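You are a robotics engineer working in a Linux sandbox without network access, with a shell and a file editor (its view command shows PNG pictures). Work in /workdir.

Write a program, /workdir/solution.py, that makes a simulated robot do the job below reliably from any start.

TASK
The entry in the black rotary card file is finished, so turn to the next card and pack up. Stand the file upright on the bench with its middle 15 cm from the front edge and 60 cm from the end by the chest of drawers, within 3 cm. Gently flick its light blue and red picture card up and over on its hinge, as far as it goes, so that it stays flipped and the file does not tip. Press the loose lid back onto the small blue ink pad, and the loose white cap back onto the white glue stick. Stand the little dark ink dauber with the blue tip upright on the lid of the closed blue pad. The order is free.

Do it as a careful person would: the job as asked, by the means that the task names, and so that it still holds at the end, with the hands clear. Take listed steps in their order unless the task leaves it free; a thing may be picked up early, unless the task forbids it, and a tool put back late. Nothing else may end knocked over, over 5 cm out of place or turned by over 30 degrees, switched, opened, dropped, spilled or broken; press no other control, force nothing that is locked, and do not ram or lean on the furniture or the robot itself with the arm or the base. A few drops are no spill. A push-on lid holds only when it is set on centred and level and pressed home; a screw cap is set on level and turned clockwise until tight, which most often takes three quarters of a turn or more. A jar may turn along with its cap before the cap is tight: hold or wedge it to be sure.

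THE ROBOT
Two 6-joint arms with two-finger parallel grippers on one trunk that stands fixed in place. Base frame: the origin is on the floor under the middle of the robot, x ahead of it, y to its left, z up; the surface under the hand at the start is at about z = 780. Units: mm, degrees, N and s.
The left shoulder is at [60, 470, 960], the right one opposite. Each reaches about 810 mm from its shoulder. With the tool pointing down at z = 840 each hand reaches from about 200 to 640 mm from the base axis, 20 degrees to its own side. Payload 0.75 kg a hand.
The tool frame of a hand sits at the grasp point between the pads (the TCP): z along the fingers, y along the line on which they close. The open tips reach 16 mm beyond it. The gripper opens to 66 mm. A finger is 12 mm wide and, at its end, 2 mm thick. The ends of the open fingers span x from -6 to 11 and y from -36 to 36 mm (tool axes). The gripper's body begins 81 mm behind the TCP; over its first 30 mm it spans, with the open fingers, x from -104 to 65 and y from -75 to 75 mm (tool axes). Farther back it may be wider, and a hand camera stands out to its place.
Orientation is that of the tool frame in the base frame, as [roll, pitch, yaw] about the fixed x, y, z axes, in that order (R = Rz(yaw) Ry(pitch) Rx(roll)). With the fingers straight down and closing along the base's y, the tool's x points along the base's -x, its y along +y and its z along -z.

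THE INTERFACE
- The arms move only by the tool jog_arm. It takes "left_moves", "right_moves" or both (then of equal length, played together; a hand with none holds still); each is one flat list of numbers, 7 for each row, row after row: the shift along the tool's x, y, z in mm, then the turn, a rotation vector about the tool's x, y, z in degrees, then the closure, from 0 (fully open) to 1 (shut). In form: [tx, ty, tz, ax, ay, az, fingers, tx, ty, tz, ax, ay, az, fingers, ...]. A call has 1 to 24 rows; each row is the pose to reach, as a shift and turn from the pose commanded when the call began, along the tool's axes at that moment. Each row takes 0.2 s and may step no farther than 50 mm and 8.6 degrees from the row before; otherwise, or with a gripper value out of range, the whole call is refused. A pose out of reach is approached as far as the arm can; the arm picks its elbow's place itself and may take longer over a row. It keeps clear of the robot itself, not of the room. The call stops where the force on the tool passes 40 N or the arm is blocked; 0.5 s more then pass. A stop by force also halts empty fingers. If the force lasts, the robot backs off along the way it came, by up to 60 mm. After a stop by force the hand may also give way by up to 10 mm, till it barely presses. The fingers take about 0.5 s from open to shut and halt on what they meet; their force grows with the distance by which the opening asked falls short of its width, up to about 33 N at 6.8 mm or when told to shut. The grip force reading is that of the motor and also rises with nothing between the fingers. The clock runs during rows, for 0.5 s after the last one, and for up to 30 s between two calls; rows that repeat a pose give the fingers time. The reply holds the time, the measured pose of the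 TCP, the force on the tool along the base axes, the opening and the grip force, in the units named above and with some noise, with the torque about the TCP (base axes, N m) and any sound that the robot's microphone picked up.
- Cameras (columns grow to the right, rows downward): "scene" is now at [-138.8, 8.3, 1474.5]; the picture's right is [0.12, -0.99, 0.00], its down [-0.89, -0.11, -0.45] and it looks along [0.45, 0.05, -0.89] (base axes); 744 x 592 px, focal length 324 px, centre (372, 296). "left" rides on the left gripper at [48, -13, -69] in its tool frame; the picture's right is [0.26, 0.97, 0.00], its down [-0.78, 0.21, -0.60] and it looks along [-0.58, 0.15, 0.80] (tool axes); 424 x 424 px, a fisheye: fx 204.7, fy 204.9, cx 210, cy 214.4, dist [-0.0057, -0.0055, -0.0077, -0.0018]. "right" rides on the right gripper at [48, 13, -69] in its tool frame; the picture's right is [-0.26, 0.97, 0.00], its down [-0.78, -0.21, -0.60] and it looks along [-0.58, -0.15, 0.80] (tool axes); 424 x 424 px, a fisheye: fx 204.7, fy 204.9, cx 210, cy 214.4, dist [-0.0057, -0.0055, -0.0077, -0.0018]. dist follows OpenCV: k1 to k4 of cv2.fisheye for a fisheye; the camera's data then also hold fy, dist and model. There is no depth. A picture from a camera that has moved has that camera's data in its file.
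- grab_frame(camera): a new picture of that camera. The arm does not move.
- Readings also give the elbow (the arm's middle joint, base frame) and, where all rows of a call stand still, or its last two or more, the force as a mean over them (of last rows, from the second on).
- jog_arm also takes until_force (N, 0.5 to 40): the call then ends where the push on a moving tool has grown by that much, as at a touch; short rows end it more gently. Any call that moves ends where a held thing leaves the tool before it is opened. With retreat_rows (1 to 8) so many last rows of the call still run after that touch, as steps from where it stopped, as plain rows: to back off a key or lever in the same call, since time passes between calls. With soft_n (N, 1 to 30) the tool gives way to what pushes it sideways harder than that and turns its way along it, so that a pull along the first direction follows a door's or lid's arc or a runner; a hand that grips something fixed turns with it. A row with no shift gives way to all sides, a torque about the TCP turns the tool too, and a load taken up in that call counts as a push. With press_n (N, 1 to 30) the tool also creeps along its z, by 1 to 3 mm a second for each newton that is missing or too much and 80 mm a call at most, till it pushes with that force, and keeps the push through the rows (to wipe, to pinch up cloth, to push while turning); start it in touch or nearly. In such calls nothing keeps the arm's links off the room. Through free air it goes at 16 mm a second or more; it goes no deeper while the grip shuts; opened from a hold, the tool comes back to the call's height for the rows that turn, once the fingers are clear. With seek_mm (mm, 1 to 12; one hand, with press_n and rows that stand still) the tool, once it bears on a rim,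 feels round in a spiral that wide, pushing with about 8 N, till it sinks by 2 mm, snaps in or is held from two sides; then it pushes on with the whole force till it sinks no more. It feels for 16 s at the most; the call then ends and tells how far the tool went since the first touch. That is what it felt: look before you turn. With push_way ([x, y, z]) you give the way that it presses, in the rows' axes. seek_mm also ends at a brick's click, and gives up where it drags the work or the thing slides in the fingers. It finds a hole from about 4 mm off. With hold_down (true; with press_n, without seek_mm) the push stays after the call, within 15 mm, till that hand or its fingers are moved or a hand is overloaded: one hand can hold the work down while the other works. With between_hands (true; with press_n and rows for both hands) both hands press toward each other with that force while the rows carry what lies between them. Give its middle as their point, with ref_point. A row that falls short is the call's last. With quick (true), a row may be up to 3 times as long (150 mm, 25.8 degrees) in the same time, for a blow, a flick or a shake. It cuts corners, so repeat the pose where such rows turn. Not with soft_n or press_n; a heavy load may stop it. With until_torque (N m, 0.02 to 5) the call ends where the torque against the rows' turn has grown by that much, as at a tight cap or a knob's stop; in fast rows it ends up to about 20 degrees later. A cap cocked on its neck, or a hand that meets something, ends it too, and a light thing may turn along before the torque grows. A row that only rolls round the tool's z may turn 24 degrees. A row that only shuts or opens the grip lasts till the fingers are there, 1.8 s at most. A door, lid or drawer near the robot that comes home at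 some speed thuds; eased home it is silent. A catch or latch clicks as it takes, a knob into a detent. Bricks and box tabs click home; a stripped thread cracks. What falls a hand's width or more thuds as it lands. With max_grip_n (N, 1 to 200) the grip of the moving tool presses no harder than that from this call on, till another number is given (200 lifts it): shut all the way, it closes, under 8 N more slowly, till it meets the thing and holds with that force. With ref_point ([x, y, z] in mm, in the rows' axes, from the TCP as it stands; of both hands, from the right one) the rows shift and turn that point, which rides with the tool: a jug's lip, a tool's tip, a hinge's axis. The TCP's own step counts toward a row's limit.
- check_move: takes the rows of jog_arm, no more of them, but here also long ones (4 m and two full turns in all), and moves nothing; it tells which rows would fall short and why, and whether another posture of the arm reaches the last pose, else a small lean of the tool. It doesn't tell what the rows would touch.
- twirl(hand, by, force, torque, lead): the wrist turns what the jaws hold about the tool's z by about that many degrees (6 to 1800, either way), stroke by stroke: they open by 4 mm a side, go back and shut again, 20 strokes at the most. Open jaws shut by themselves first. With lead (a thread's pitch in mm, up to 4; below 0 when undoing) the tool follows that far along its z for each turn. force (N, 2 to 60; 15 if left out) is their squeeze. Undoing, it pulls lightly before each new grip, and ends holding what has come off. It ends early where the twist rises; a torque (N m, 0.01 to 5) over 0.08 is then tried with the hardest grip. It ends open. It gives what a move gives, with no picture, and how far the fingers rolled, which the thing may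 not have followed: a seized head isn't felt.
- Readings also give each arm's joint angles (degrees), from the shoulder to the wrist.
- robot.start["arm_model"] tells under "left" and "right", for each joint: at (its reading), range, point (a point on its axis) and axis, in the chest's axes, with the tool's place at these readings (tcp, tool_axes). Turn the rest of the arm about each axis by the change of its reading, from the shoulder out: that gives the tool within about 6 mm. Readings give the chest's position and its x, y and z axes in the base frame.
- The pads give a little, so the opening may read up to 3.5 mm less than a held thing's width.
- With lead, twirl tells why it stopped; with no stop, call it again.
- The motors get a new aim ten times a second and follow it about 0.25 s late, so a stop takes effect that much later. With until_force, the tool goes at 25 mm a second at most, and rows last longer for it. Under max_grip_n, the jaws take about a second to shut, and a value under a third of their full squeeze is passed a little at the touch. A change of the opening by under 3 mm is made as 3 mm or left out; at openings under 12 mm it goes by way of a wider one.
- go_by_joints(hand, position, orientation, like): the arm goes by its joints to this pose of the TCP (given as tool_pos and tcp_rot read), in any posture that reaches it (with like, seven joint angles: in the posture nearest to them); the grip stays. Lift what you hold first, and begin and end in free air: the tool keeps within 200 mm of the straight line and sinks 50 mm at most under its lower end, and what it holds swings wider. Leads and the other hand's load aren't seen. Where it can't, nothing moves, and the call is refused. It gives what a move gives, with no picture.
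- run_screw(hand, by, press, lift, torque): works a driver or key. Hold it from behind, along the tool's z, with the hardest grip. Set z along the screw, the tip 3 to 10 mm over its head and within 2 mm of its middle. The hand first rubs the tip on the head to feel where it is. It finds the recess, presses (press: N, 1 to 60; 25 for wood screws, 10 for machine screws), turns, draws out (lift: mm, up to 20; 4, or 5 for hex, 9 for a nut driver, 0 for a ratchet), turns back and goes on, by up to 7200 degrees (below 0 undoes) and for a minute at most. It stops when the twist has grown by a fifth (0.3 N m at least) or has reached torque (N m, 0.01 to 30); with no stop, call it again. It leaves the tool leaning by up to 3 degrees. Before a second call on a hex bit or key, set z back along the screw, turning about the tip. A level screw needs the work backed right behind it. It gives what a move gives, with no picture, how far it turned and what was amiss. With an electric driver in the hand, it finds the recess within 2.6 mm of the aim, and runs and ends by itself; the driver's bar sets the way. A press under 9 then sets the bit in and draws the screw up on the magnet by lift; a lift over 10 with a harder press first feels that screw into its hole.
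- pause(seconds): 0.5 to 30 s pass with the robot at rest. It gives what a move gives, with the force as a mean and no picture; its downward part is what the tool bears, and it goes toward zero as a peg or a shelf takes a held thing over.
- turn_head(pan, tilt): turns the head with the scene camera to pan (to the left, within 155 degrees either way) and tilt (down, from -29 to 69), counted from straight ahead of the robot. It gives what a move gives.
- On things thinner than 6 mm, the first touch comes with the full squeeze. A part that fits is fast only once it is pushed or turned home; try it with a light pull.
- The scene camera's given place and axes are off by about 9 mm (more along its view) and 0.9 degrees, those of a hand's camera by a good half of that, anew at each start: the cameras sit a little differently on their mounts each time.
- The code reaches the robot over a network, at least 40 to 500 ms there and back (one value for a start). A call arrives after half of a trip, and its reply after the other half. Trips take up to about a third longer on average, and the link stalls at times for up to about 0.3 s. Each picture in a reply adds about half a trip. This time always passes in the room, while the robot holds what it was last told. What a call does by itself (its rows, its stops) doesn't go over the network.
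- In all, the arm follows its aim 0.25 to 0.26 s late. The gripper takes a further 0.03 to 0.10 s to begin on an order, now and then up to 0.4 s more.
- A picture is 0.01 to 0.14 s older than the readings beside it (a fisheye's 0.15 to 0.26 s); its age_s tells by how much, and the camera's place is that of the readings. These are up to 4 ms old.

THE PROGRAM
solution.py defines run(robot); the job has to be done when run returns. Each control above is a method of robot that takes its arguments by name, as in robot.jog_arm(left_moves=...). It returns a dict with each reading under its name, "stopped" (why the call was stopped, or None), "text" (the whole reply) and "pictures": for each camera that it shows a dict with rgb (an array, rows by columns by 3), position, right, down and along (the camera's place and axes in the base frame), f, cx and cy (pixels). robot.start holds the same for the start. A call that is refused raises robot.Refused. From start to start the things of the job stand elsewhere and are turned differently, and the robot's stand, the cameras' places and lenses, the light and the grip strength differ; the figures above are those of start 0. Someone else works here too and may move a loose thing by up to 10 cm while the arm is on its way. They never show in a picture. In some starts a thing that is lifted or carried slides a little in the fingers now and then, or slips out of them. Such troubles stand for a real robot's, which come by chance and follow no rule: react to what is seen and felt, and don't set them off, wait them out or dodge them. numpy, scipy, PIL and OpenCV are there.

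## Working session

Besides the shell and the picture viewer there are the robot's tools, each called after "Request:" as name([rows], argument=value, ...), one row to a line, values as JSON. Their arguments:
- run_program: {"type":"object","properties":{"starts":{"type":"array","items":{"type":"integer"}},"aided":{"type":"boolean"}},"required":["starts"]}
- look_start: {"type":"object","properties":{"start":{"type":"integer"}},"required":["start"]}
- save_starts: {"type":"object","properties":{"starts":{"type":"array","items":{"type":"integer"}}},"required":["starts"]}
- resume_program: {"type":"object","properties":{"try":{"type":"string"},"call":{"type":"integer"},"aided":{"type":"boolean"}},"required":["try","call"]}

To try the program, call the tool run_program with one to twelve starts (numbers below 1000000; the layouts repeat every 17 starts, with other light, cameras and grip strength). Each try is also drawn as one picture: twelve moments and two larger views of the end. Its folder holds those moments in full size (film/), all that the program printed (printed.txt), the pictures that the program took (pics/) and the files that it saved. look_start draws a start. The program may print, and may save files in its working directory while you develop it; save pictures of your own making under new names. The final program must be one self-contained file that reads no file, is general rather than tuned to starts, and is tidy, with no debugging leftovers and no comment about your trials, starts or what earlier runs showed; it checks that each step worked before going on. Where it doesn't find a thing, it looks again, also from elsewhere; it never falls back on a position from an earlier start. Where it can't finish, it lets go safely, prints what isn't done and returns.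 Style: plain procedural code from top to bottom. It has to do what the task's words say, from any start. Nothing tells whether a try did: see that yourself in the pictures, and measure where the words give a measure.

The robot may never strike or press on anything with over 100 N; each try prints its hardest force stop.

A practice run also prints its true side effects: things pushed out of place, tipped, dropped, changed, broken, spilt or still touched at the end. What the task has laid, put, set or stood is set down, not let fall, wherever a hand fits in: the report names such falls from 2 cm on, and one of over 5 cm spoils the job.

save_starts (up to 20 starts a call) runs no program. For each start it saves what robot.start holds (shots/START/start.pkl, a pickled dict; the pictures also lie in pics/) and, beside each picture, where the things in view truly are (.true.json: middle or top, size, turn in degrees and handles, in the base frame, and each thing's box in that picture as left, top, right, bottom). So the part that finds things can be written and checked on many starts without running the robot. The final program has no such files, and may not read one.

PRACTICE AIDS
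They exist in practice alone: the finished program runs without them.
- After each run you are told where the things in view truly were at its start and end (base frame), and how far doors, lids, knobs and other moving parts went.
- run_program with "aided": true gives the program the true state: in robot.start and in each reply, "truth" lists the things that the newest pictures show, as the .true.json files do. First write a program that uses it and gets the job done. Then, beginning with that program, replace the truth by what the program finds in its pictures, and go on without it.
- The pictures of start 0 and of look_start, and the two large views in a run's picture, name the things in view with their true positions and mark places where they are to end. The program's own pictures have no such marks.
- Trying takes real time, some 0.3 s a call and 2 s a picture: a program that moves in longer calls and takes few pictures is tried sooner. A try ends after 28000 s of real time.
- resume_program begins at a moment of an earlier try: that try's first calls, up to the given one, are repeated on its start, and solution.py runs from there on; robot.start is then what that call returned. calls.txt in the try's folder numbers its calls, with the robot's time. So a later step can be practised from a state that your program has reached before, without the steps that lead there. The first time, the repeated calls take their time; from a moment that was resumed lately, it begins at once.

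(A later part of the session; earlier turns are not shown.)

Request:
run_program(starts=[9001,10002,11003,12004,13005,14006,15007,16008,17009,18010,19011,20012])

```text
start 9001: the program ran to its end; ended at 385 s after 178 calls; force stops 0; side effects: none; picture: runs/032_start9001/film.png
truly, at the start (base frame, mm): rotary card file middle [436.0, -25.0, 817.0], turned 134.0 degrees; bench front strip top [360.0, 330.0, 780.0], turned -90.0 degrees; front art card middle [449.0, -13.0, 846.0], turned to 0.0 degrees (shut 0.0, open -138.0); blue ink pad middle [499.0, 188.0, 786.0], turned 66.0 degrees; glue stick middle [498.0, -304.0, 833.0], turned -40.0 degrees; blue ink dauber middle [448.0, 390.0, 793.0], turned 44.0 degrees; blue ink pad lid middle [400.0, 270.0, 785.0], turned -90.0 degrees; back art card middle [410.0, -50.0, 851.0], turned to -0.0 degrees (shut 0.0, open 138.0); glue stick cap middle [380.0, -120.0, 797.0], turned -90.0 degrees; card file knob middle [428.0, -33.0, 824.0], turned to -0.0 degrees (shut 0.0, open 360.0); wet wipes pack middle [667.0, -112.0, 788.0], turned -84.0 degrees; bottom tape strip middle [688.0, 313.0, 783.0], turned -90.0 degrees; round paintbrush middle [682.0, 392.0, 787.0], turned 75.0 degrees; manila tag middle [675.0, -315.0, 780.0], turned -94.0 degrees
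truly, at the end (base frame, mm): rotary card file middle [384.0, 106.0, 817.0], turned 133.0 degrees; bench front strip top [360.0, 330.0, 780.0], turned -90.0 degrees; front art card middle [358.0, 82.0, 852.0], turned to -138.0 degrees (shut 0.0, open -138.0); blue ink pad middle [499.0, 188.0, 786.0], turned 66.0 degrees; glue stick middle [498.0, -304.0, 833.0], turned -40.0 degrees; blue ink dauber middle [497.0, 189.0, 812.0], turned 21.0 degrees; blue ink pad lid middle [499.0, 188.0, 794.0], turned -114.0 degrees; glue stick cap middle [498.0, -304.0, 886.0], turned -119.0 degrees; black marker middle [553.0, 602.0, 788.0], turned -137.0 degrees; back art card middle [357.0, 82.0, 850.0], turned to -0.0 degrees (shut 0.0, open 138.0); card file knob middle [376.0, 99.0, 824.0], turned to -3.1 degrees (shut 0.0, open 360.0)
truly, parts that move: front art card turns from 0 (shut) to -138 (open) degrees: 0 at the start, -138 to 0 on the way, -138 at the end; back art card turns from 0 (shut) to 138 (open) degrees: -0 at the start, -0 to -0 on the way, -0 at the end; card file knob turns from 0 (shut) to 360 (open) degrees: -0 at the start, -3.1 to 3.5 on the way, -3.1 at the end; water mister pump slides from 0 (shut) to 6 (open) mm: -0 at the start, -0 to -0 on the way, -0 at the end
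All done.

start 10002: the program ran to its end; ended at 404 s after 178 calls; force stops 0; side effects: none; picture: runs/032_start10002/film.png
truly, at the start (base frame, mm): rotary card file middle [458.0, -100.0, 817.0], turned 0.0 degrees; bench front strip top [360.0, 280.0, 780.0], turned -90.0 degrees; front art card middle [458.0, -118.0, 846.0], turned to 0.0 degrees (shut 0.0, open -138.0); blue ink pad middle [473.0, 116.0, 786.0], turned 95.0 degrees; glue stick middle [499.0, -312.0, 833.0], turned 123.0 degrees; blue ink dauber middle [364.0, 306.0, 793.0], turned -86.0 degrees; blue ink pad lid middle [400.0, 220.0, 785.0], turned -90.0 degrees; glue stick cap middle [380.0, -170.0, 797.0], turned -90.0 degrees; back art card middle [458.0, -64.0, 851.0], turned to -0.0 degrees (shut 0.0, open 138.0); card file knob middle [458.0, -89.0, 824.0], turned to -0.0 degrees (shut 0.0, open 360.0); wet wipes pack middle [667.0, -162.0, 788.0], turned -84.0 degrees
truly, at the end (base frame, mm): rotary card file middle [383.0, 55.0, 817.0], turned -75.0 degrees; bench front strip top [360.0, 280.0, 780.0], turned -90.0 degrees; front art card middle [417.0, 64.0, 852.0], turned to -138.0 degrees (shut 0.0, open -138.0); blue ink pad middle [474.0, 115.0, 786.0], turned 96.0 degrees; glue stick middle [499.0, -313.0, 833.0], turned 123.0 degrees; blue ink dauber middle [474.0, 117.0, 812.0], turned 9.0 degrees; blue ink pad lid middle [474.0, 115.0, 794.0], turned 95.0 degrees; glue stick cap middle [499.0, -313.0, 886.0], turned -119.0 degrees; black marker middle [553.0, 552.0, 788.0], turned -137.0 degrees; ochre paint tube cap middle [613.0, 610.0, 799.0], turned 118.0 degrees
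truly, parts that move: front art card turns from 0 (shut) to -138 (open) degrees: 0 at the start, -138 to 0 on the way, -138 at the end; back art card turns from 0 (shut) to 138 (open) degrees: -0 at the start, -0 to -0 on the way, -0 at the end; card file knob turns from 0 (shut) to 360 (open) degrees: -0 at the start, -4.5 to -0 on the way, -4.5 at the end; water mister pump slides from 0 (shut) to 6 (open) mm: -0 at the start, -0 to -0 on the way, -0 at the end; punch button slides from 0 (shut) to 4 (open) mm: -0 at the start, -0 to -0 on the way, -0 at the end
All done.

start 11003: the program ran to its end; ended at 365 s after 175 calls; force stops 0; side effects: none; picture: runs/032_start11003/film.png
truly, at the start (base frame, mm): rotary card file middle [488.0, -3.0, 817.0], turned -153.0 degrees; bench front strip top [360.0, 330.0, 780.0], turned -90.0 degrees; front art card middle [480.0, 13.0, 846.0], turned to 0.0 degrees (shut 0.0, open -138.0); blue ink pad middle [410.0, 362.0, 786.0], turned 39.0 degrees; glue stick middle [466.0, -153.0, 833.0], turned -77.0 degrees; blue ink dauber middle [445.0, 425.0, 793.0], turned -101.0 degrees; blue ink pad lid middle [400.0, 270.0, 785.0], turned -90.0 degrees; glue stick cap middle [380.0, -120.0, 797.0], turned -90.0 degrees; back art card middle [505.0, -35.0, 851.0], turned to -0.0 degrees (shut 0.0, open 138.0); card file knob middle [494.0, -13.0, 824.0], turned to -0.0 degrees (shut 0.0, open 360.0); wet wipes pack middle [667.0, -112.0, 788.0], turned -84.0 degrees; manila tag middle [675.0, -315.0, 780.0], turned -94.0 degrees
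truly, at the end (base frame, mm): rotary card file middle [383.0, 98.0, 817.0], turned 150.0 degrees; bench front strip top [360.0, 330.0, 780.0], turned -90.0 degrees; front art card middle [365.0, 66.0, 851.0], turned to -138.0 degrees (shut 0.0, open -138.0); blue ink pad middle [410.0, 362.0, 786.0], turned 39.0 degrees; glue stick middle [467.0, -153.0, 833.0], turned -78.0 degrees; blue ink dauber middle [409.0, 362.0, 812.0], turned -108.0 degrees; blue ink pad lid middle [410.0, 362.0, 794.0], turned -141.0 degrees; glue stick cap middle [467.0, -153.0, 886.0], turned -106.0 degrees; black marker middle [553.0, 602.0, 788.0], turned -137.0 degrees
truly, parts that move: front art card turns from 0 (shut) to -138 (open) degrees: 0 at the start, -138 to 0 on the way, -138 at the end; back art card turns from 0 (shut) to 138 (open) degrees: -0 at the start, -0 to -0 on the way, -0 at the end; card file knob turns from 0 (shut) to 360 (open) degrees: -0 at the start, -7.1 to 2 on the way, -7.1 at the end; water mister pump slides from 0 (shut) to 6 (open) mm: -0 at the start, -0 to -0 on the way, -0 at the end
All done.

start 12004: the program ran to its end; ended at 482 s after 205 calls; force stops 1, the hardest at 40 N; side effects: none; picture: runs/032_start12004/film.png
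truly, at the start (base frame, mm): rotary card file middle [566.0, -169.0, 817.0], turned -87.0 degrees; bench front strip top [360.0, 280.0, 780.0], turned -90.0 degrees; front art card middle [548.0, -170.0, 846.0], turned to 0.0 degrees (shut 0.0, open -138.0); blue ink pad middle [520.0, 233.0, 786.0], turned -133.0 degrees; glue stick middle [480.0, -134.0, 833.0], turned -105.0 degrees; blue ink dauber middle [325.0, 281.0, 793.0], turned 46.0 degrees; blue ink pad lid middle [400.0, 220.0, 785.0], turned -90.0 degrees; glue stick cap middle [380.0, -170.0, 797.0], turned -90.0 degrees; card file knob middle [577.0, -168.0, 824.0], turned to -0.0 degrees (shut 0.0, open 360.0); back art card middle [602.0, -166.0, 851.0], turned to -0.0 degrees (shut 0.0, open 138.0); wet wipes pack middle [667.0, -161.0, 788.0], turned -84.0 degrees; manila tag middle [675.0, -365.0, 780.0], turned -94.0 degrees
truly, at the end (base frame, mm): rotary card file middle [380.0, 43.0, 817.0], turned -74.0 degrees; bench front strip top [360.0, 280.0, 780.0], turned -90.0 degrees; front art card middle [414.0, 53.0, 852.0], turned to -138.0 degrees (shut 0.0, open -138.0); blue ink pad middle [520.0, 233.0, 786.0], turned -133.0 degrees; glue stick middle [480.0, -135.0, 833.0], turned -104.0 degrees; blue ink dauber middle [519.0, 233.0, 812.0], turned 63.0 degrees; blue ink pad lid middle [520.0, 233.0, 794.0], turned -134.0 degrees; black marker middle [553.0, 552.0, 788.0], turned -137.0 degrees; glue stick cap middle [480.0, -135.0, 886.0], turned -90.0 degrees
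truly, parts that move: front art card turns from 0 (shut) to -138 (open) degrees: 0 at the start, -138 to 0 on the way, -138 at the end; card file knob turns from 0 (shut) to 360 (open) degrees: -0 at the start, -3.2 to 0.3 on the way, -3.2 at the end; back art card turns from 0 (shut) to 138 (open) degrees: -0 at the start, -0 to -0 on the way, -0 at the end; water mister pump slides from 0 (shut) to 6 (open) mm: -0 at the start, -0 to -0 on the way, -0 at the end
Setback: the right arm was stopped: stopped in row 4 (right hand): the force on the tool passed its limit at 40 N (the readings are from after the stop); the commanded pose is now the measured one
All done.

start 13005: the program ran to its end; ended at 410 s after 193 calls; force stops 0; side effects: none; picture: runs/032_start13005/film.png
truly, at the start (base frame, mm): rotary card file middle [454.0, -18.0, 817.0], turned 103.0 degrees; bench front strip top [360.0, 280.0, 780.0], turned -90.0 degrees; front art card middle [471.0, -14.0, 846.0], turned to 0.0 degrees (shut 0.0, open -138.0); blue ink pad middle [528.0, 213.0, 786.0], turned 83.0 degrees; glue stick middle [563.0, -268.0, 833.0], turned -42.0 degrees; blue ink dauber middle [396.0, 367.0, 793.0], turned 31.0 degrees; blue ink pad lid middle [400.0, 220.0, 785.0], turned -90.0 degrees; back art card middle [419.0, -26.0, 851.0], turned to -0.0 degrees (shut 0.0, open 138.0); glue stick cap middle [380.0, -170.0, 797.0], turned -90.0 degrees; card file knob middle [443.0, -20.0, 824.0], turned to -0.0 degrees (shut 0.0, open 360.0)
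truly, at the end (base frame, mm): rotary card file middle [383.0, 51.0, 817.0], turned 150.0 degrees; bench front strip top [360.0, 280.0, 780.0], turned -90.0 degrees; front art card middle [365.0, 20.0, 852.0], turned to -138.0 degrees (shut 0.0, open -138.0); blue ink pad middle [528.0, 213.0, 786.0], turned 83.0 degrees; glue stick middle [563.0, -267.0, 833.0], turned -42.0 degrees; blue ink dauber middle [529.0, 212.0, 812.0], turned 129.0 degrees; blue ink pad lid middle [528.0, 213.0, 794.0], turned -97.0 degrees; glue stick cap middle [563.0, -267.0, 886.0], turned -92.0 degrees; black marker middle [553.0, 552.0, 788.0], turned -137.0 degrees; ochre paint tube cap middle [613.0, 610.0, 799.0], turned 118.0 degrees
truly, parts that move: front art card turns from 0 (shut) to -138 (open) degrees: 0 at the start, -138 to 0 on the way, -138 at the end; back art card turns from 0 (shut) to 138 (open) degrees: -0 at the start, -0 to -0 on the way, -0 at the end; card file knob turns from 0 (shut) to 360 (open) degrees: -0 at the start, -4.2 to 3.4 on the way, -4.2 at the end; punch button slides from 0 (shut) to 4 (open) mm: -0 at the start, -0 to -0 on the way, -0 at the end; water mister pump slides from 0 (shut) to 6 (open) mm: -0 at the start, -0 to -0 on the way, -0 at the end
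Setback: the right arm was stopped: stopped in row 6 (right hand): the held thing left the tool; the commanded pose is now the measured one
All done.

start 14006: the program ran to its end; ended at 413 s after 179 calls; force stops 0; side effects: none; picture: runs/032_start14006/film.png
truly, at the start (base frame, mm): rotary card file middle [474.0, -66.0, 817.0], turned -134.0 degrees; bench front strip top [360.0, 280.0, 780.0], turned -90.0 degrees; front art card middle [461.0, -54.0, 846.0], turned to 0.0 degrees (shut 0.0, open -138.0); blue ink pad middle [511.0, 158.0, 786.0], turned -143.0 degrees; glue stick middle [463.0, -243.0, 833.0], turned -77.0 degrees; blue ink dauber middle [354.0, 225.0, 793.0], turned 142.0 degrees; blue ink pad lid middle [400.0, 220.0, 785.0], turned -90.0 degrees; card file knob middle [482.0, -74.0, 824.0], turned to -0.0 degrees (shut 0.0, open 360.0); back art card middle [500.0, -91.0, 851.0], turned to -0.0 degrees (shut 0.0, open 138.0); glue stick cap middle [380.0, -170.0, 797.0], turned -90.0 degrees; bottom tape strip middle [688.0, 263.0, 783.0], turned -90.0 degrees
truly, at the end (base frame, mm): rotary card file middle [375.0, 55.0, 817.0], turned -76.0 degrees; bench front strip top [360.0, 280.0, 780.0], turned -90.0 degrees; front art card middle [410.0, 63.0, 852.0], turned to -138.0 degrees (shut 0.0, open -138.0); blue ink pad middle [511.0, 158.0, 786.0], turned -143.0 degrees; glue stick middle [462.0, -243.0, 833.0], turned -77.0 degrees; blue ink dauber middle [511.0, 158.0, 812.0], turned -121.0 degrees; blue ink pad lid middle [511.0, 158.0, 794.0], turned -144.0 degrees; glue stick cap middle [462.0, -243.0, 886.0], turned -105.0 degrees; black marker middle [553.0, 552.0, 788.0], turned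 -137.0 degrees; ochre paint tube cap middle [613.0, 610.0, 799.0], turned 118.0 degrees
truly, parts that move: front art card turns from 0 (shut) to -138 (open) degrees: 0 at the start, -138 to 0 on the way, -138 at the end; card file knob turns from 0 (shut) to 360 (open) degrees: -0 at the start, -4.4 to 0.6 on the way, -4.4 at the end; back art card turns from 0 (shut) to 138 (open) degrees: -0 at the start, -0 to -0 on the way, -0 at the end; water mister pump slides from 0 (shut) to 6 (open) mm: -0 at the start, -0 to -0 on the way, -0 at the end
All done.

start 15007: the program ran to its end; ended at 398 s after 186 calls; force stops 0; side effects: none; picture: runs/032_start15007/film.png
truly, at the start (base frame, mm): rotary card file middle [535.0, -38.0, 817.0], turned 110.0 degrees; bench front strip top [360.0, 330.0, 780.0], turned -90.0 degrees; front art card middle [552.0, -32.0, 846.0], turned to 0.0 degrees (shut 0.0, open -138.0); blue ink pad middle [535.0, 148.0, 786.0], turned 76.0 degrees; glue stick middle [516.0, -162.0, 833.0], turned 55.0 degrees; blue ink dauber middle [375.0, 374.0, 793.0], turned -82.0 degrees; blue ink pad lid middle [400.0, 270.0, 785.0], turned -90.0 degrees; glue stick cap middle [380.0, -120.0, 797.0], turned -90.0 degrees; back art card middle [501.0, -50.0, 851.0], turned to -0.0 degrees (shut 0.0, open 138.0); card file knob middle [525.0, -42.0, 824.0], turned to -0.0 degrees (shut 0.0, open 360.0); wet wipes pack middle [667.0, -112.0, 788.0], turned -84.0 degrees; bottom tape strip middle [688.0, 313.0, 783.0], turned -90.0 degrees
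truly, at the end (base frame, mm): rotary card file middle [383.0, 105.0, 817.0], turned 164.0 degrees; bench front strip top [360.0, 330.0, 780.0], turned -90.0 degrees; front art card middle [373.0, 71.0, 853.0], turned to -138.0 degrees (shut 0.0, open -138.0); blue ink pad middle [541.0, 148.0, 786.0], turned 76.0 degrees; glue stick middle [518.0, -161.0, 833.0], turned 55.0 degrees; blue ink dauber middle [539.0, 149.0, 812.0], turned 40.0 degrees; blue ink pad lid middle [541.0, 148.0, 794.0], turned -104.0 degrees; glue stick cap middle [518.0, -161.0, 886.0], turned -104.0 degrees; black marker middle [553.0, 602.0, 788.0], turned -137.0 degrees; card file knob middle [380.0, 95.0, 824.0], turned to -2.4 degrees (shut 0.0, open 360.0); back art card middle [372.0, 70.0, 850.0], turned to -0.0 degrees (shut 0.0, open 138.0)
truly, parts that move: front art card turns from 0 (shut) to -138 (open) degrees: 0 at the start, -138 to 0 on the way, -138 at the end; back art card turns from 0 (shut) to 138 (open) degrees: -0 at the start, -0 to -0 on the way, -0 at the end; card file knob turns from 0 (shut) to 360 (open) degrees: -0 at the start, -2.4 to -0 on the way, -2.4 at the end; water mister pump slides from 0 (shut) to 6 (open) mm: -0 at the start, -0 to -0 on the way, -0 at the end
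All done.

start 16008: the program ran to its end; ended at 361 s after 166 calls; force stops 0; side effects: none; picture: runs/032_start16008/film.png
truly, at the start (base frame, mm): rotary card file middle [543.0, -97.0, 817.0], turned -23.0 degrees; bench front strip top [360.0, 280.0, 780.0], turned -90.0 degrees; front art card middle [536.0, -114.0, 846.0], turned to 0.0 degrees (shut 0.0, open -138.0); blue ink pad middle [555.0, 280.0, 786.0], turned -175.0 degrees; glue stick middle [436.0, -322.0, 833.0], turned -105.0 degrees; blue ink dauber middle [463.0, 366.0, 793.0], turned -8.0 degrees; blue ink pad lid middle [400.0, 220.0, 785.0], turned -90.0 degrees; back art card middle [557.0, -64.0, 851.0], turned to -0.0 degrees (shut 0.0, open 138.0); card file knob middle [548.0, -87.0, 824.0], turned to -0.0 degrees (shut 0.0, open 360.0); glue stick cap middle [380.0, -170.0, 797.0], turned -90.0 degrees
truly, at the end (base frame, mm): rotary card file middle [382.0, 48.0, 817.0], turned 0.0 degrees; bench front strip top [360.0, 280.0, 780.0], turned -90.0 degrees; front art card middle [382.0, 84.0, 852.0], turned to -138.0 degrees (shut 0.0, open -138.0); blue ink pad middle [557.0, 279.0, 786.0], turned -175.0 degrees; glue stick middle [431.0, -310.0, 833.0], turned -107.0 degrees; blue ink dauber middle [554.0, 280.0, 812.0], turned -17.0 degrees; blue ink pad lid middle [557.0, 279.0, 794.0], turned 5.0 degrees; glue stick cap middle [431.0, -310.0, 886.0], turned -97.0 degrees; black marker middle [553.0, 552.0, 788.0], turned -137.0 degrees; back art card middle [382.0, 85.0, 849.0], turned to -0.0 degrees (shut 0.0, open 138.0)
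truly, parts that move: front art card turns from 0 (shut) to -138 (open) degrees: 0 at the start, -138 to 0 on the way, -138 at the end; back art card turns from 0 (shut) to 138 (open) degrees: -0 at the start, -0 to -0 on the way, -0 at the end; card file knob turns from 0 (shut) to 360 (open) degrees: -0 at the start, -3.5 to 0.2 on the way, -3.5 at the end; water mister pump slides from 0 (shut) to 6 (open) mm: -0 at the start, -0 to -0 on the way, -0 at the end
All done.

start 17009: the program ran to its end; ended at 378 s after 167 calls; force stops 0; side effects: none; picture: runs/032_start17009/film.png
truly, at the start (base frame, mm): rotary card file middle [528.0, 132.0, 817.0], turned -4.0 degrees; bench front strip top [360.0, 380.0, 780.0], turned -90.0 degrees; front art card middle [527.0, 114.0, 846.0], turned to 0.0 degrees (shut 0.0, open -138.0); blue ink pad middle [538.0, 378.0, 786.0], turned 91.0 degrees; glue stick middle [441.0, -19.0, 833.0], turned 150.0 degrees; blue ink dauber middle [435.0, 441.0, 793.0], turned 6.0 degrees; blue ink pad lid middle [400.0, 320.0, 785.0], turned -90.0 degrees; glue stick cap middle [380.0, -70.0, 797.0], turned -90.0 degrees; card file knob middle [529.0, 143.0, 824.0], turned to -0.0 degrees (shut 0.0, open 360.0); back art card middle [531.0, 168.0, 851.0], turned to -0.0 degrees (shut 0.0, open 138.0); bottom tape strip middle [688.0, 363.0, 783.0], turned -90.0 degrees; round paintbrush middle [682.0, 442.0, 787.0], turned 75.0 degrees; black marker middle [553.0, 652.0, 788.0], turned -137.0 degrees; wet wipes pack middle [667.0, -62.0, 788.0], turned -84.0 degrees
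truly, at the end (base frame, mm): rotary card file middle [381.0, 146.0, 817.0], turned -44.0 degrees; bench front strip top [360.0, 380.0, 780.0], turned -90.0 degrees; front art card middle [406.0, 172.0, 851.0], turned to -138.0 degrees (shut 0.0, open -138.0); blue ink pad middle [539.0, 378.0, 786.0], turned 91.0 degrees; glue stick middle [441.0, -19.0, 833.0], turned 150.0 degrees; blue ink dauber middle [538.0, 379.0, 812.0], turned 6.0 degrees; blue ink pad lid middle [539.0, 378.0, 794.0], turned -90.0 degrees; card file knob middle [388.0, 153.0, 824.0], turned to -5.1 degrees (shut 0.0, open 360.0); black marker middle [553.0, 652.0, 788.0], turned -137.0 degrees
truly, parts that move: front art card turns from 0 (shut) to -138 (open) degrees: 0 at the start, -138 to 0 on the way, -138 at the end; card file knob turns from 0 (shut) to 360 (open) degrees: -0 at the start, -5.1 to 0.3 on the way, -5.1 at the end; back art card turns from 0 (shut) to 138 (open) degrees: -0 at the start, -0 to -0 on the way, -0 at the end; water mister pump slides from 0 (shut) to 6 (open) mm: -0 at the start, -0 to -0 on the way, -0 at the end
All done.

start 18010: the program ran to its end; ended at 405 s after 174 calls; force stops 0; side effects: none; picture: runs/032_start18010/film.png
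truly, at the start (base frame, mm): rotary card file middle [478.0, 99.0, 817.0], turned -18.0 degrees; bench front strip top [360.0, 330.0, 780.0], turned -90.0 degrees; front art card middle [472.0, 82.0, 846.0], turned to 0.0 degrees (shut 0.0, open -138.0); blue ink pad middle [510.0, 202.0, 786.0], turned 61.0 degrees; glue stick middle [441.0, -133.0, 833.0], turned -164.0 degrees; blue ink dauber middle [436.0, 371.0, 793.0], turned -22.0 degrees; blue ink pad lid middle [400.0, 270.0, 785.0], turned -90.0 degrees; glue stick cap middle [380.0, -120.0, 797.0], turned -90.0 degrees; back art card middle [489.0, 133.0, 851.0], turned to -0.0 degrees (shut 0.0, open 138.0); card file knob middle [481.0, 109.0, 824.0], turned to -0.0 degrees (shut 0.0, open 360.0)
truly, at the end (base frame, mm): rotary card file middle [382.0, 96.0, 817.0], turned -61.0 degrees; bench front strip top [360.0, 330.0, 780.0], turned -90.0 degrees; front art card middle [413.0, 113.0, 851.0], turned to -138.0 degrees (shut 0.0, open -138.0); blue ink pad middle [510.0, 202.0, 786.0], turned 61.0 degrees; glue stick middle [440.0, -134.0, 833.0], turned -164.0 degrees; blue ink dauber middle [510.0, 202.0, 812.0], turned -21.0 degrees; blue ink pad lid middle [510.0, 202.0, 794.0], turned -119.0 degrees; glue stick cap middle [440.0, -134.0, 886.0], turned -99.0 degrees; black marker middle [553.0, 602.0, 788.0], turned -137.0 degrees; back art card middle [414.0, 114.0, 848.0], turned to -0.0 degrees (shut 0.0, open 138.0); card file knob middle [390.0, 100.0, 824.0], turned to -6.3 degrees (shut 0.0, open 360.0)
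truly, parts that move: front art card turns from 0 (shut) to -138 (open) degrees: 0 at the start, -138 to 0 on the way, -138 at the end; back art card turns from 0 (shut) to 138 (open) degrees: -0 at the start, -0 to -0 on the way, -0 at the end; card file knob turns from 0 (shut) to 360 (open) degrees: -0 at the start, -6.3 to -0 on the way, -6.3 at the end; water mister pump slides from 0 (shut) to 6 (open) mm: -0 at the start, -0 to -0 on the way, -0 at the end
All done.

start 19011: the program ran to its end; ended at 467 s after 185 calls; force stops 0; side effects: none; picture: runs/032_start19011/film.png
truly, at the start (base frame, mm): rotary card file middle [555.0, -102.0, 817.0], turned 120.0 degrees; bench front strip top [410.0, 280.0, 780.0], turned -90.0 degrees; front art card middle [570.0, -93.0, 846.0], turned to 0.0 degrees (shut 0.0, open -138.0); blue ink pad middle [579.0, 260.0, 786.0], turned -165.0 degrees; glue stick middle [528.0, -221.0, 833.0], turned -118.0 degrees; blue ink dauber middle [516.0, 346.0, 793.0], turned -127.0 degrees; blue ink pad lid middle [450.0, 220.0, 785.0], turned -90.0 degrees; back art card middle [523.0, -120.0, 851.0], turned to -0.0 degrees (shut 0.0, open 138.0); card file knob middle [545.0, -108.0, 824.0], turned to -0.0 degrees (shut 0.0, open 360.0); glue stick cap middle [430.0, -170.0, 797.0], turned -90.0 degrees
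truly, at the end (base frame, mm): rotary card file middle [427.0, 52.0, 817.0], turned 165.0 degrees; bench front strip top [410.0, 280.0, 780.0], turned -90.0 degrees; front art card middle [418.0, 18.0, 852.0], turned to -138.0 degrees (shut 0.0, open -138.0); glue stick middle [529.0, -221.0, 833.0], turned -119.0 degrees; blue ink dauber middle [577.0, 259.0, 812.0], turned -142.0 degrees; blue ink pad lid middle [577.0, 260.0, 794.0], turned 15.0 degrees; glue stick cap middle [529.0, -221.0, 886.0], turned -92.0 degrees; black marker middle [603.0, 552.0, 788.0], turned -137.0 degrees
truly, parts that move: front art card turns from 0 (shut) to -138 (open) degrees: 0 at the start, -138 to 0 on the way, -138 at the end; back art card turns from 0 (shut) to 138 (open) degrees: -0 at the start, -0 to -0 on the way, -0 at the end; card file knob turns from 0 (shut) to 360 (open) degrees: -0 at the start, -4 to 0.1 on the way, -4 at the end; water mister pump slides from 0 (shut) to 6 (open) mm: -0 at the start, -0 to -0 on the way, -0 at the end
All done.

start 20012: the program ran to its end; ended at 436 s after 180 calls; force stops 0; side effects: none; picture: runs/032_start20012/film.png
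truly, at the start (base frame, mm): rotary card file middle [567.0, 73.0, 817.0], turned -7.0 degrees; bench front strip top [410.0, 330.0, 780.0], turned -90.0 degrees; front art card middle [564.0, 55.0, 846.0], turned to 0.0 degrees (shut 0.0, open -138.0); blue ink pad middle [591.0, 250.0, 786.0], turned -85.0 degrees; glue stick middle [492.0, -293.0, 833.0], turned -100.0 degrees; blue ink dauber middle [438.0, 381.0, 793.0], turned -175.0 degrees; blue ink pad lid middle [450.0, 270.0, 785.0], turned -90.0 degrees; glue stick cap middle [430.0, -120.0, 797.0], turned -90.0 degrees; back art card middle [571.0, 109.0, 851.0], turned to -0.0 degrees (shut 0.0, open 138.0); card file knob middle [568.0, 84.0, 824.0], turned to -0.0 degrees (shut 0.0, open 360.0)
truly, at the end (base frame, mm): rotary card file middle [432.0, 99.0, 817.0], turned -59.0 degrees; bench front strip top [410.0, 330.0, 780.0], turned -90.0 degrees; front art card middle [462.0, 117.0, 853.0], turned to -137.5 degrees (shut 0.0, open -138.0); glue stick middle [492.0, -293.0, 833.0], turned -100.0 degrees; blue ink dauber middle [591.0, 249.0, 812.0], turned 144.0 degrees; blue ink pad lid middle [591.0, 250.0, 794.0], turned -86.0 degrees; glue stick cap middle [492.0, -293.0, 886.0], turned -104.0 degrees; black marker middle [603.0, 602.0, 788.0], turned -137.0 degrees
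truly, parts that move: front art card turns from 0 (shut) to -138 (open) degrees: 0 at the start, -137.5 to 0 on the way, -137.5 at the end; back art card turns from 0 (shut) to 138 (open) degrees: -0 at the start, -0 to -0 on the way, -0 at the end; card file knob turns from 0 (shut) to 360 (open) degrees: -0 at the start, -2.1 to 0.5 on the way, -2.1 at the end
All done.
```

```bash
cd /workdir && cmp solution.py old/solution_032.py && echo same && wc -l solution.py && ls runs/032_start17009/pics | tail -20 && cat runs/032_start17009/printed.txt | tail -30; cat runs/032_start13005/printed.txt | tail -30
```

```text
same
1648 solution.py
151_left.json
151_left.png
165_left.json
165_left.png
169_left.json
169_left.png
171_left.json
171_left.png
176_left.json
176_left.png
178_left.json
178_left.png
180_left.json
180_left.png
183_left.json
183_left.png
191_left.json
191_left.png
194_left.json
194_left.png
All done.
Setback: the right arm was stopped: stopped in row 6 (right hand): the held thing left the tool; the commanded pose is now the measured one
All done.
```

```bash
cd /workdir && ls runs/032_start17009/ runs/032_start17009/pics/*.png | tr '\n' ' '; echo; grep -n "left the tool" -B6 -A6 runs/032_start13005/calls.txt | cut -c1-220 | head -40; ls runs/032_start13005/pics/*.png | xargs -n1 basename | tr '\n' ' '
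```

```text
runs/032_start17009/pics/000_left.png runs/032_start17009/pics/000_right.png runs/032_start17009/pics/000_scene.png runs/032_start17009/pics/004_scene.png runs/032_start17009/pics/006_right.png runs/032_start17009/pics/009_right.png runs/032_start17009/pics/011_right.png runs/032_start17009/pics/014_right.png runs/032_start17009/pics/016_right.png runs/032_start17009/pics/019_right.png runs/032_start17009/pics/021_right.png runs/032_start17009/pics/025_left.png runs/032_start17009/pics/028_left.png runs/032_start17009/pics/030_left.png runs/032_start17009/pics/033_left.png runs/032_start17009/pics/035_left.png runs/032_start17009/pics/038_left.png runs/032_start17009/pics/040_left.png runs/032_start17009/pics/044_left.png runs/032_start17009/pics/047_left.png runs/032_start17009/pics/053_left.png runs/032_start17009/pics/055_left.png runs/032_start17009/pics/057_left.png runs/032_start17009/pics/070_left.png runs/032_start17009/pics/077_left.png runs/032_start17009/pics/080_left.png runs/032_start17009/pics/095_left.png runs/032_start17009/pics/104_right.png runs/032_start17009/pics/106_right.png runs/032_start17009/pics/112_right.png runs/032_start17009/pics/114_right.png runs/032_start17009/pics/117_right.png runs/032_start17009/pics/119_right.png runs/032_start17009/pics/132_right.png runs/032_start17009/pics/138_left.png runs/032_start17009/pics/140_left.png runs/032_start17009/pics/145_left.png runs/032_start17009/pics/147_left.png runs/032_start17009/pics/149_left.png runs/032_start17009/pics/151_left.png runs/032_start17009/pics/165_left.png runs/032_start17009/pics/169_left.png runs/032_start17009/pics/171_left.png runs/032_start17009/pics/176_left.png runs/032_start17009/pics/178_left.png runs/032_start17009/pics/180_left.png runs/032_start17009/pics/183_left.png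 runs/032_start17009/pics/191_left.png runs/032_start17009/pics/194_left.png  runs/032_start17009/: calls.txt film film.png pics printed.txt solution.py 
000_left.png 000_right.png 000_scene.png 004_scene.png 006_right.png 009_right.png 011_right.png 014_right.png 016_right.png 019_right.png 021_right.png 025_left.png 027_left.png 030_left.png 032_left.png 035_left.png 038_left.png 040_left.png 046_right.png 048_right.png 056_right.png 070_left.png 072_left.png 077_left.png 080_left.png 082_left.png 097_left.png 101_left.png 105_left.png 123_left.png 128_right.png 130_right.png 140_right.png 142_right.png 144_right.png 146_right.png 161_right.png 165_left.png 168_left.png 173_left.png 175_left.png 177_left.png 179_left.png 192_left.png 196_left.png 198_left.png 202_left.png 204_left.png 208_left.png 210_left.png 218_left.png 222_left.png 
```

Request:
run_program(starts=[21013,22025,23030,24035,25040,26045])

```text
start 21013: the program ran to its end; ended at 386 s after 165 calls; force stops 0; side effects: none; picture: runs/033_start21013/film.png
truly, at the start (base frame, mm): rotary card file middle [422.0, 6.0, 817.0], turned -114.0 degrees; bench front strip top [360.0, 330.0, 780.0], turned -90.0 degrees; front art card middle [406.0, 13.0, 846.0], turned to 0.0 degrees (shut 0.0, open -138.0); blue ink pad middle [458.0, 383.0, 786.0], turned -103.0 degrees; glue stick middle [514.0, -95.0, 833.0], turned -175.0 degrees; blue ink dauber middle [457.0, 485.0, 793.0], turned -96.0 degrees; blue ink pad lid middle [400.0, 270.0, 785.0], turned -90.0 degrees; back art card middle [455.0, -8.0, 851.0], turned to -0.0 degrees (shut 0.0, open 138.0); glue stick cap middle [380.0, -120.0, 797.0], turned -90.0 degrees; card file knob middle [432.0, 1.0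, 824.0], turned to -0.0 degrees (shut 0.0, open 360.0); wet wipes pack middle [667.0, -111.0, 788.0], turned -84.0 degrees
truly, at the end (base frame, mm): rotary card file middle [379.0, 98.0, 817.0], turned -59.0 degrees; bench front strip top [360.0, 330.0, 780.0], turned -90.0 degrees; front art card middle [409.0, 117.0, 852.0], turned to -138.0 degrees (shut 0.0, open -138.0); blue ink pad middle [459.0, 383.0, 786.0], turned -103.0 degrees; glue stick middle [513.0, -95.0, 833.0], turned -175.0 degrees; blue ink dauber middle [459.0, 382.0, 812.0], turned -110.0 degrees; blue ink pad lid middle [459.0, 383.0, 794.0], turned -103.0 degrees; black marker middle [553.0, 602.0, 788.0], turned -137.0 degrees; back art card middle [410.0, 117.0, 849.0], turned to -0.0 degrees (shut 0.0, open 138.0); card file knob middle [387.0, 103.0, 824.0], turned to -4.3 degrees (shut 0.0, open 360.0)
truly, parts that move: front art card turns from 0 (shut) to -138 (open) degrees: 0 at the start, -138 to 0 on the way, -138 at the end; back art card turns from 0 (shut) to 138 (open) degrees: -0 at the start, -0 to -0 on the way, -0 at the end; card file knob turns from 0 (shut) to 360 (open) degrees: -0 at the start, -4.3 to 1.8 on the way, -4.3 at the end; water mister pump slides from 0 (shut) to 6 (open) mm: -0 at the start, -0 to -0 on the way, -0 at the end
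All done.

start 22025: the program ran to its end; ended at 404 s after 181 calls; force stops 0; side effects: none; picture: runs/033_start22025/film.png
truly, at the start (base frame, mm): rotary card file middle [473.0, 23.0, 817.0], turned -30.0 degrees; bench front strip top [360.0, 280.0, 780.0], turned -90.0 degrees; front art card middle [464.0, 8.0, 846.0], turned to 0.0 degrees (shut 0.0, open -138.0); blue ink pad middle [531.0, 189.0, 786.0], turned 23.0 degrees; glue stick middle [512.0, -350.0, 833.0], turned 178.0 degrees; blue ink dauber middle [364.0, 293.0, 793.0], turned 79.0 degrees; blue ink pad lid middle [400.0, 220.0, 785.0], turned -90.0 degrees; back art card middle [491.0, 55.0, 851.0], turned to -0.0 degrees (shut 0.0, open 138.0); card file knob middle [479.0, 33.0, 824.0], turned to -0.0 degrees (shut 0.0, open 360.0); glue stick cap middle [380.0, -170.0, 797.0], turned -90.0 degrees; bottom tape strip middle [688.0, 263.0, 783.0], turned -90.0 degrees
truly, at the end (base frame, mm): rotary card file middle [379.0, 49.0, 817.0], turned -74.0 degrees; bench front strip top [360.0, 280.0, 780.0], turned -90.0 degrees; front art card middle [413.0, 59.0, 852.0], turned to -138.0 degrees (shut 0.0, open -138.0); blue ink pad middle [532.0, 190.0, 786.0], turned 24.0 degrees; glue stick middle [512.0, -350.0, 833.0], turned 177.0 degrees; blue ink dauber middle [531.0, 191.0, 812.0], turned -157.0 degrees; blue ink pad lid middle [532.0, 190.0, 794.0], turned 23.0 degrees; glue stick cap middle [512.0, -350.0, 886.0], turned -122.0 degrees; black marker middle [553.0, 552.0, 788.0], turned -137.0 degrees; ochre paint tube cap middle [613.0, 610.0, 799.0], turned 118.0 degrees
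truly, parts that move: front art card turns from 0 (shut) to -138 (open) degrees: 0 at the start, -138 to 0 on the way, -138 at the end; back art card turns from 0 (shut) to 138 (open) degrees: -0 at the start, -0 to -0 on the way, -0 at the end; card file knob turns from 0 (shut) to 360 (open) degrees: -0 at the start, -3.6 to 0.8 on the way, -3.6 at the end; water mister pump slides from 0 (shut) to 6 (open) mm: -0 at the start, -0 to -0 on the way, -0 at the end
Setback: the dauber has been moved
All done.

start 23030: the program ran to its end; ended at 338 s after 163 calls; force stops 0; side effects: none; picture: runs/033_start23030/film.png
truly, at the start (base frame, mm): rotary card file middle [512.0, 8.0, 817.0], turned 67.0 degrees; bench front strip top [360.0, 280.0, 780.0], turned -90.0 degrees; front art card middle [529.0, 1.0, 846.0], turned to 0.0 degrees (shut 0.0, open -138.0); blue ink pad middle [458.0, 201.0, 786.0], turned -77.0 degrees; glue stick middle [583.0, -163.0, 833.0], turned 96.0 degrees; blue ink dauber middle [402.0, 319.0, 793.0], turned -59.0 degrees; blue ink pad lid middle [400.0, 220.0, 785.0], turned -90.0 degrees; glue stick cap middle [380.0, -170.0, 797.0], turned -90.0 degrees; back art card middle [479.0, 22.0, 851.0], turned to -0.0 degrees (shut 0.0, open 138.0); card file knob middle [502.0, 12.0, 824.0], turned to -0.0 degrees (shut 0.0, open 360.0); wet wipes pack middle [667.0, -162.0, 788.0], turned -84.0 degrees; bottom tape strip middle [688.0, 263.0, 783.0], turned -90.0 degrees; round paintbrush middle [682.0, 342.0, 787.0], turned 75.0 degrees
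truly, at the end (base frame, mm): rotary card file middle [379.0, 47.0, 817.0], turned 18.0 degrees; bench front strip top [360.0, 280.0, 780.0], turned -90.0 degrees; front art card middle [369.0, 82.0, 852.0], turned to -138.0 degrees (shut 0.0, open -138.0); blue ink pad middle [458.0, 202.0, 786.0], turned -77.0 degrees; glue stick middle [583.0, -164.0, 833.0], turned 100.0 degrees; blue ink dauber middle [457.0, 202.0, 812.0], turned -76.0 degrees; blue ink pad lid middle [458.0, 202.0, 794.0], turned -77.0 degrees; black marker middle [553.0, 552.0, 788.0], turned -137.0 degrees; glue stick cap middle [583.0, -164.0, 886.0], turned -41.0 degrees; back art card middle [368.0, 83.0, 849.0], turned to -0.0 degrees (shut 0.0, open 138.0); ochre paint tube cap middle [613.0, 610.0, 799.0], turned 118.0 degrees
truly, parts that move: front art card turns from 0 (shut) to -138 (open) degrees: 0 at the start, -138 to 0 on the way, -138 at the end; back art card turns from 0 (shut) to 138 (open) degrees: -0 at the start, -0 to -0 on the way, -0 at the end; card file knob turns from 0 (shut) to 360 (open) degrees: -0 at the start, -4 to 0.2 on the way, -4 at the end; water mister pump slides from 0 (shut) to 6 (open) mm: -0 at the start, -0 to -0 on the way, -0 at the end
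All done.

start 24035: the program ran to its end; ended at 389 s after 173 calls; force stops 0; side effects: none; picture: runs/033_start24035/film.png
truly, at the start (base frame, mm): rotary card file middle [539.0, 70.0, 817.0], turned -84.0 degrees; bench front strip top [360.0, 280.0, 780.0], turned -90.0 degrees; front art card middle [521.0, 68.0, 846.0], turned to 0.0 degrees (shut 0.0, open -138.0); blue ink pad middle [538.0, 184.0, 786.0], turned 21.0 degrees; glue stick middle [471.0, -178.0, 833.0], turned -151.0 degrees; blue ink dauber middle [478.0, 278.0, 793.0], turned 91.0 degrees; blue ink pad lid middle [400.0, 220.0, 785.0], turned -90.0 degrees; glue stick cap middle [380.0, -170.0, 797.0], turned -90.0 degrees; card file knob middle [550.0, 71.0, 824.0], turned to -0.0 degrees (shut 0.0, open 360.0); back art card middle [575.0, 74.0, 851.0], turned to -0.0 degrees (shut 0.0, open 138.0); bottom tape strip middle [688.0, 263.0, 783.0], turned -90.0 degrees; round paintbrush middle [682.0, 342.0, 787.0], turned 75.0 degrees; wet wipes pack middle [667.0, -162.0, 788.0], turned -84.0 degrees
truly, at the end (base frame, mm): rotary card file middle [381.0, 51.0, 817.0], turned -74.0 degrees; bench front strip top [360.0, 280.0, 780.0], turned -90.0 degrees; front art card middle [415.0, 61.0, 852.0], turned to -138.0 degrees (shut 0.0, open -138.0); blue ink pad middle [539.0, 183.0, 786.0], turned 21.0 degrees; glue stick middle [471.0, -178.0, 833.0], turned -151.0 degrees; blue ink dauber middle [540.0, 182.0, 812.0], turned 81.0 degrees; blue ink pad lid middle [539.0, 183.0, 794.0], turned 20.0 degrees; glue stick cap middle [471.0, -178.0, 886.0], turned -101.0 degrees; black marker middle [553.0, 552.0, 788.0], turned -137.0 degrees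; ochre paint tube cap middle [613.0, 610.0, 799.0], turned 118.0 degrees
truly, parts that move: front art card turns from 0 (shut) to -138 (open) degrees: 0 at the start, -138 to 0 on the way, -138 at the end; card file knob turns from 0 (shut) to 360 (open) degrees: -0 at the start, -3.5 to 0.1 on the way, -3.5 at the end; back art card turns from 0 (shut) to 138 (open) degrees: -0 at the start, -0 to -0 on the way, -0 at the end; water mister pump slides from 0 (shut) to 6 (open) mm: -0 at the start, -0 to -0 on the way, -0 at the end
All done.

start 25040: the program ran to its end; ended at 362 s after 163 calls; force stops 0; side effects: none; picture: runs/033_start25040/film.png
truly, at the start (base frame, mm): rotary card file middle [500.0, -54.0, 817.0], turned 171.0 degrees; bench front strip top [410.0, 280.0, 780.0], turned -90.0 degrees; front art card middle [502.0, -37.0, 846.0], turned to 0.0 degrees (shut 0.0, open -138.0); blue ink pad middle [577.0, 196.0, 786.0], turned 136.0 degrees; glue stick middle [604.0, -299.0, 833.0], turned 117.0 degrees; blue ink dauber middle [490.0, 316.0, 793.0], turned 38.0 degrees; blue ink pad lid middle [450.0, 220.0, 785.0], turned -90.0 degrees; glue stick cap middle [430.0, -170.0, 797.0], turned -90.0 degrees; back art card middle [494.0, -90.0, 851.0], turned to -0.0 degrees (shut 0.0, open 138.0); card file knob middle [498.0, -65.0, 824.0], turned to -0.0 degrees (shut 0.0, open 360.0); wet wipes pack middle [717.0, -161.0, 788.0], turned -84.0 degrees
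truly, at the end (base frame, mm): rotary card file middle [430.0, 51.0, 817.0], turned 166.0 degrees; bench front strip top [410.0, 280.0, 780.0], turned -90.0 degrees; front art card middle [421.0, 16.0, 851.0], turned to -138.0 degrees (shut 0.0, open -138.0); blue ink pad middle [578.0, 196.0, 786.0], turned 136.0 degrees; glue stick middle [604.0, -299.0, 833.0], turned 117.0 degrees; blue ink dauber middle [578.0, 196.0, 812.0], turned -67.0 degrees; blue ink pad lid middle [578.0, 196.0, 794.0], turned -45.0 degrees; glue stick cap middle [604.0, -299.0, 886.0], turned -135.0 degrees; black marker middle [603.0, 552.0, 788.0], turned -137.0 degrees
truly, parts that move: front art card turns from 0 (shut) to -138 (open) degrees: 0 at the start, -138 to 0 on the way, -138 at the end; back art card turns from 0 (shut) to 138 (open) degrees: -0 at the start, -0 to -0 on the way, -0 at the end; card file knob turns from 0 (shut) to 360 (open) degrees: -0 at the start, -5.3 to -0 on the way, -5.3 at the end
All done.

start 26045: the program ran to its end; ended at 421 s after 188 calls; force stops 0; side effects: none; picture: runs/033_start26045/film.png
truly, at the start (base frame, mm): rotary card file middle [422.0, 6.0, 817.0], turned -114.0 degrees; bench front strip top [360.0, 330.0, 780.0], turned -90.0 degrees; front art card middle [406.0, 13.0, 846.0], turned to 0.0 degrees (shut 0.0, open -138.0); blue ink pad middle [458.0, 383.0, 786.0], turned -103.0 degrees; glue stick middle [514.0, -95.0, 833.0], turned -175.0 degrees; blue ink dauber middle [457.0, 485.0, 793.0], turned -96.0 degrees; blue ink pad lid middle [400.0, 270.0, 785.0], turned -90.0 degrees; glue stick cap middle [380.0, -120.0, 797.0], turned -90.0 degrees; back art card middle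 [455.0, -9.0, 851.0], turned to -0.0 degrees (shut 0.0, open 138.0); card file knob middle [432.0, 1.0, 824.0], turned to -0.0 degrees (shut 0.0, open 360.0); wet wipes pack middle [667.0, -112.0, 788.0], turned -84.0 degrees; bottom tape strip middle [688.0, 313.0, 783.0], turned -90.0 degrees
truly, at the end (base frame, mm): rotary card file middle [377.0, 94.0, 817.0], turned -59.0 degrees; bench front strip top [360.0, 330.0, 780.0], turned -90.0 degrees; front art card middle [408.0, 113.0, 851.0], turned to -138.0 degrees (shut 0.0, open -138.0); blue ink pad middle [459.0, 383.0, 786.0], turned -103.0 degrees; glue stick middle [514.0, -95.0, 833.0], turned -175.0 degrees; blue ink dauber middle [460.0, 383.0, 812.0], turned -110.0 degrees; blue ink pad lid middle [459.0, 383.0, 794.0], turned -103.0 degrees; black marker middle [553.0, 602.0, 788.0], turned -137.0 degrees; card file knob middle [385.0, 99.0, 824.0], turned to -6.2 degrees (shut 0.0, open 360.0)
truly, parts that move: front art card turns from 0 (shut) to -138 (open) degrees: 0 at the start, -138 to 0 on the way, -138 at the end; back art card turns from 0 (shut) to 138 (open) degrees: -0 at the start, -0 to -0 on the way, -0 at the end; card file knob turns from 0 (shut) to 360 (open) degrees: -0 at the start, -6.2 to 2.7 on the way, -6.2 at the end; water mister pump slides from 0 (shut) to 6 (open) mm: -0 at the start, -0 to -0 on the way, -0 at the end
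All done.
```

```bash
cd /workdir && python3 - <<'E'
import glob
from PIL import Image, ImageDraw
runs=['032_start17009','033_start21013','033_start26045']
W=Image.new('RGB',(424*3,424*2),'white')
for i,r in enumerate(runs):
    f=sorted(glob.glob(f'runs/{r}/pics/*_right.png'))[-1]
    im=Image.open(f).convert('RGB'); ImageDraw.Draw(im).text((5,5),r+' '+f.split('/')[-1],fill='red'); W.paste(im,(424*i,0))
    fs=sorted(glob.glob(f'runs/{r}/film/*')); print(r,[x.split('/')[-1] for x in fs])
    im=Image.open(fs[-1]).convert('RGB'); print(im.size); im.thumbnail((424,424)); W.paste(im,(424*i,424))
W.save('/tmp/capcheck.png')
E
sed -n 1,400p runs/032_start13005/calls.txt | cut -c1-160 | sed -n '48,66p;150,166p'
```

```text
032_start17009 ['00_0s.png', '01_18s.png', '02_48s.png', '03_71s.png', '04_126s.png', '05_151s.png', '06_173s.png', '07_211s.png', '08_248s.png', '09_296s.png', '10_333s.png', '11_378s.png']
(640, 400)
033_start21013 ['00_0s.png', '01_20s.png', '02_36s.png', '03_74s.png', '04_90s.png', '05_136s.png', '06_172s.png', '07_201s.png', '08_243s.png', '09_290s.png', '10_341s.png', '11_386s.png']
(640, 400)
033_start26045 ['00_0s.png', '01_20s.png', '02_64s.png', '03_87s.png', '04_135s.png', '05_162s.png', '06_183s.png', '07_221s.png', '08_265s.png', '09_315s.png', '10_371s.png', '11_421s.png']
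(640, 400)
48 132.5 s jog_arm
49 134.1 s jog_arm
50 138.9 s jog_arm
51 140.5 s jog_arm
52 147.4 s jog_arm
53 152.9 s jog_arm
54 158.3 s jog_arm
55 159.2 s jog_arm
56 159.3 s grab_frame
57 162.3 s jog_arm
58 162.4 s grab_frame
59 164.2 s jog_arm
60 166.0 s jog_arm
61 167.6 s jog_arm
62 167.7 s grab_frame
63 170.0 s jog_arm
64 171.4 s jog_arm
65 171.5 s grab_frame
66 175.5 s jog_arm
150 330.8 s jog_arm
151 330.9 s grab_frame
152 333.4 s jog_arm
153 333.4 s grab_frame
154 335.3 s jog_arm
155 336.7 s jog_arm
156 339.1 s jog_arm
157 340.0 s jog_arm
158 341.0 s jog_arm
159 342.5 s jog_arm
160 343.9 s jog_arm
161 345.5 s jog_arm
162 350.3 s jog_arm
163 351.9 s jog_arm
164 353.5 s jog_arm
165 353.5 s grab_frame
166 359.4 s jog_arm
```

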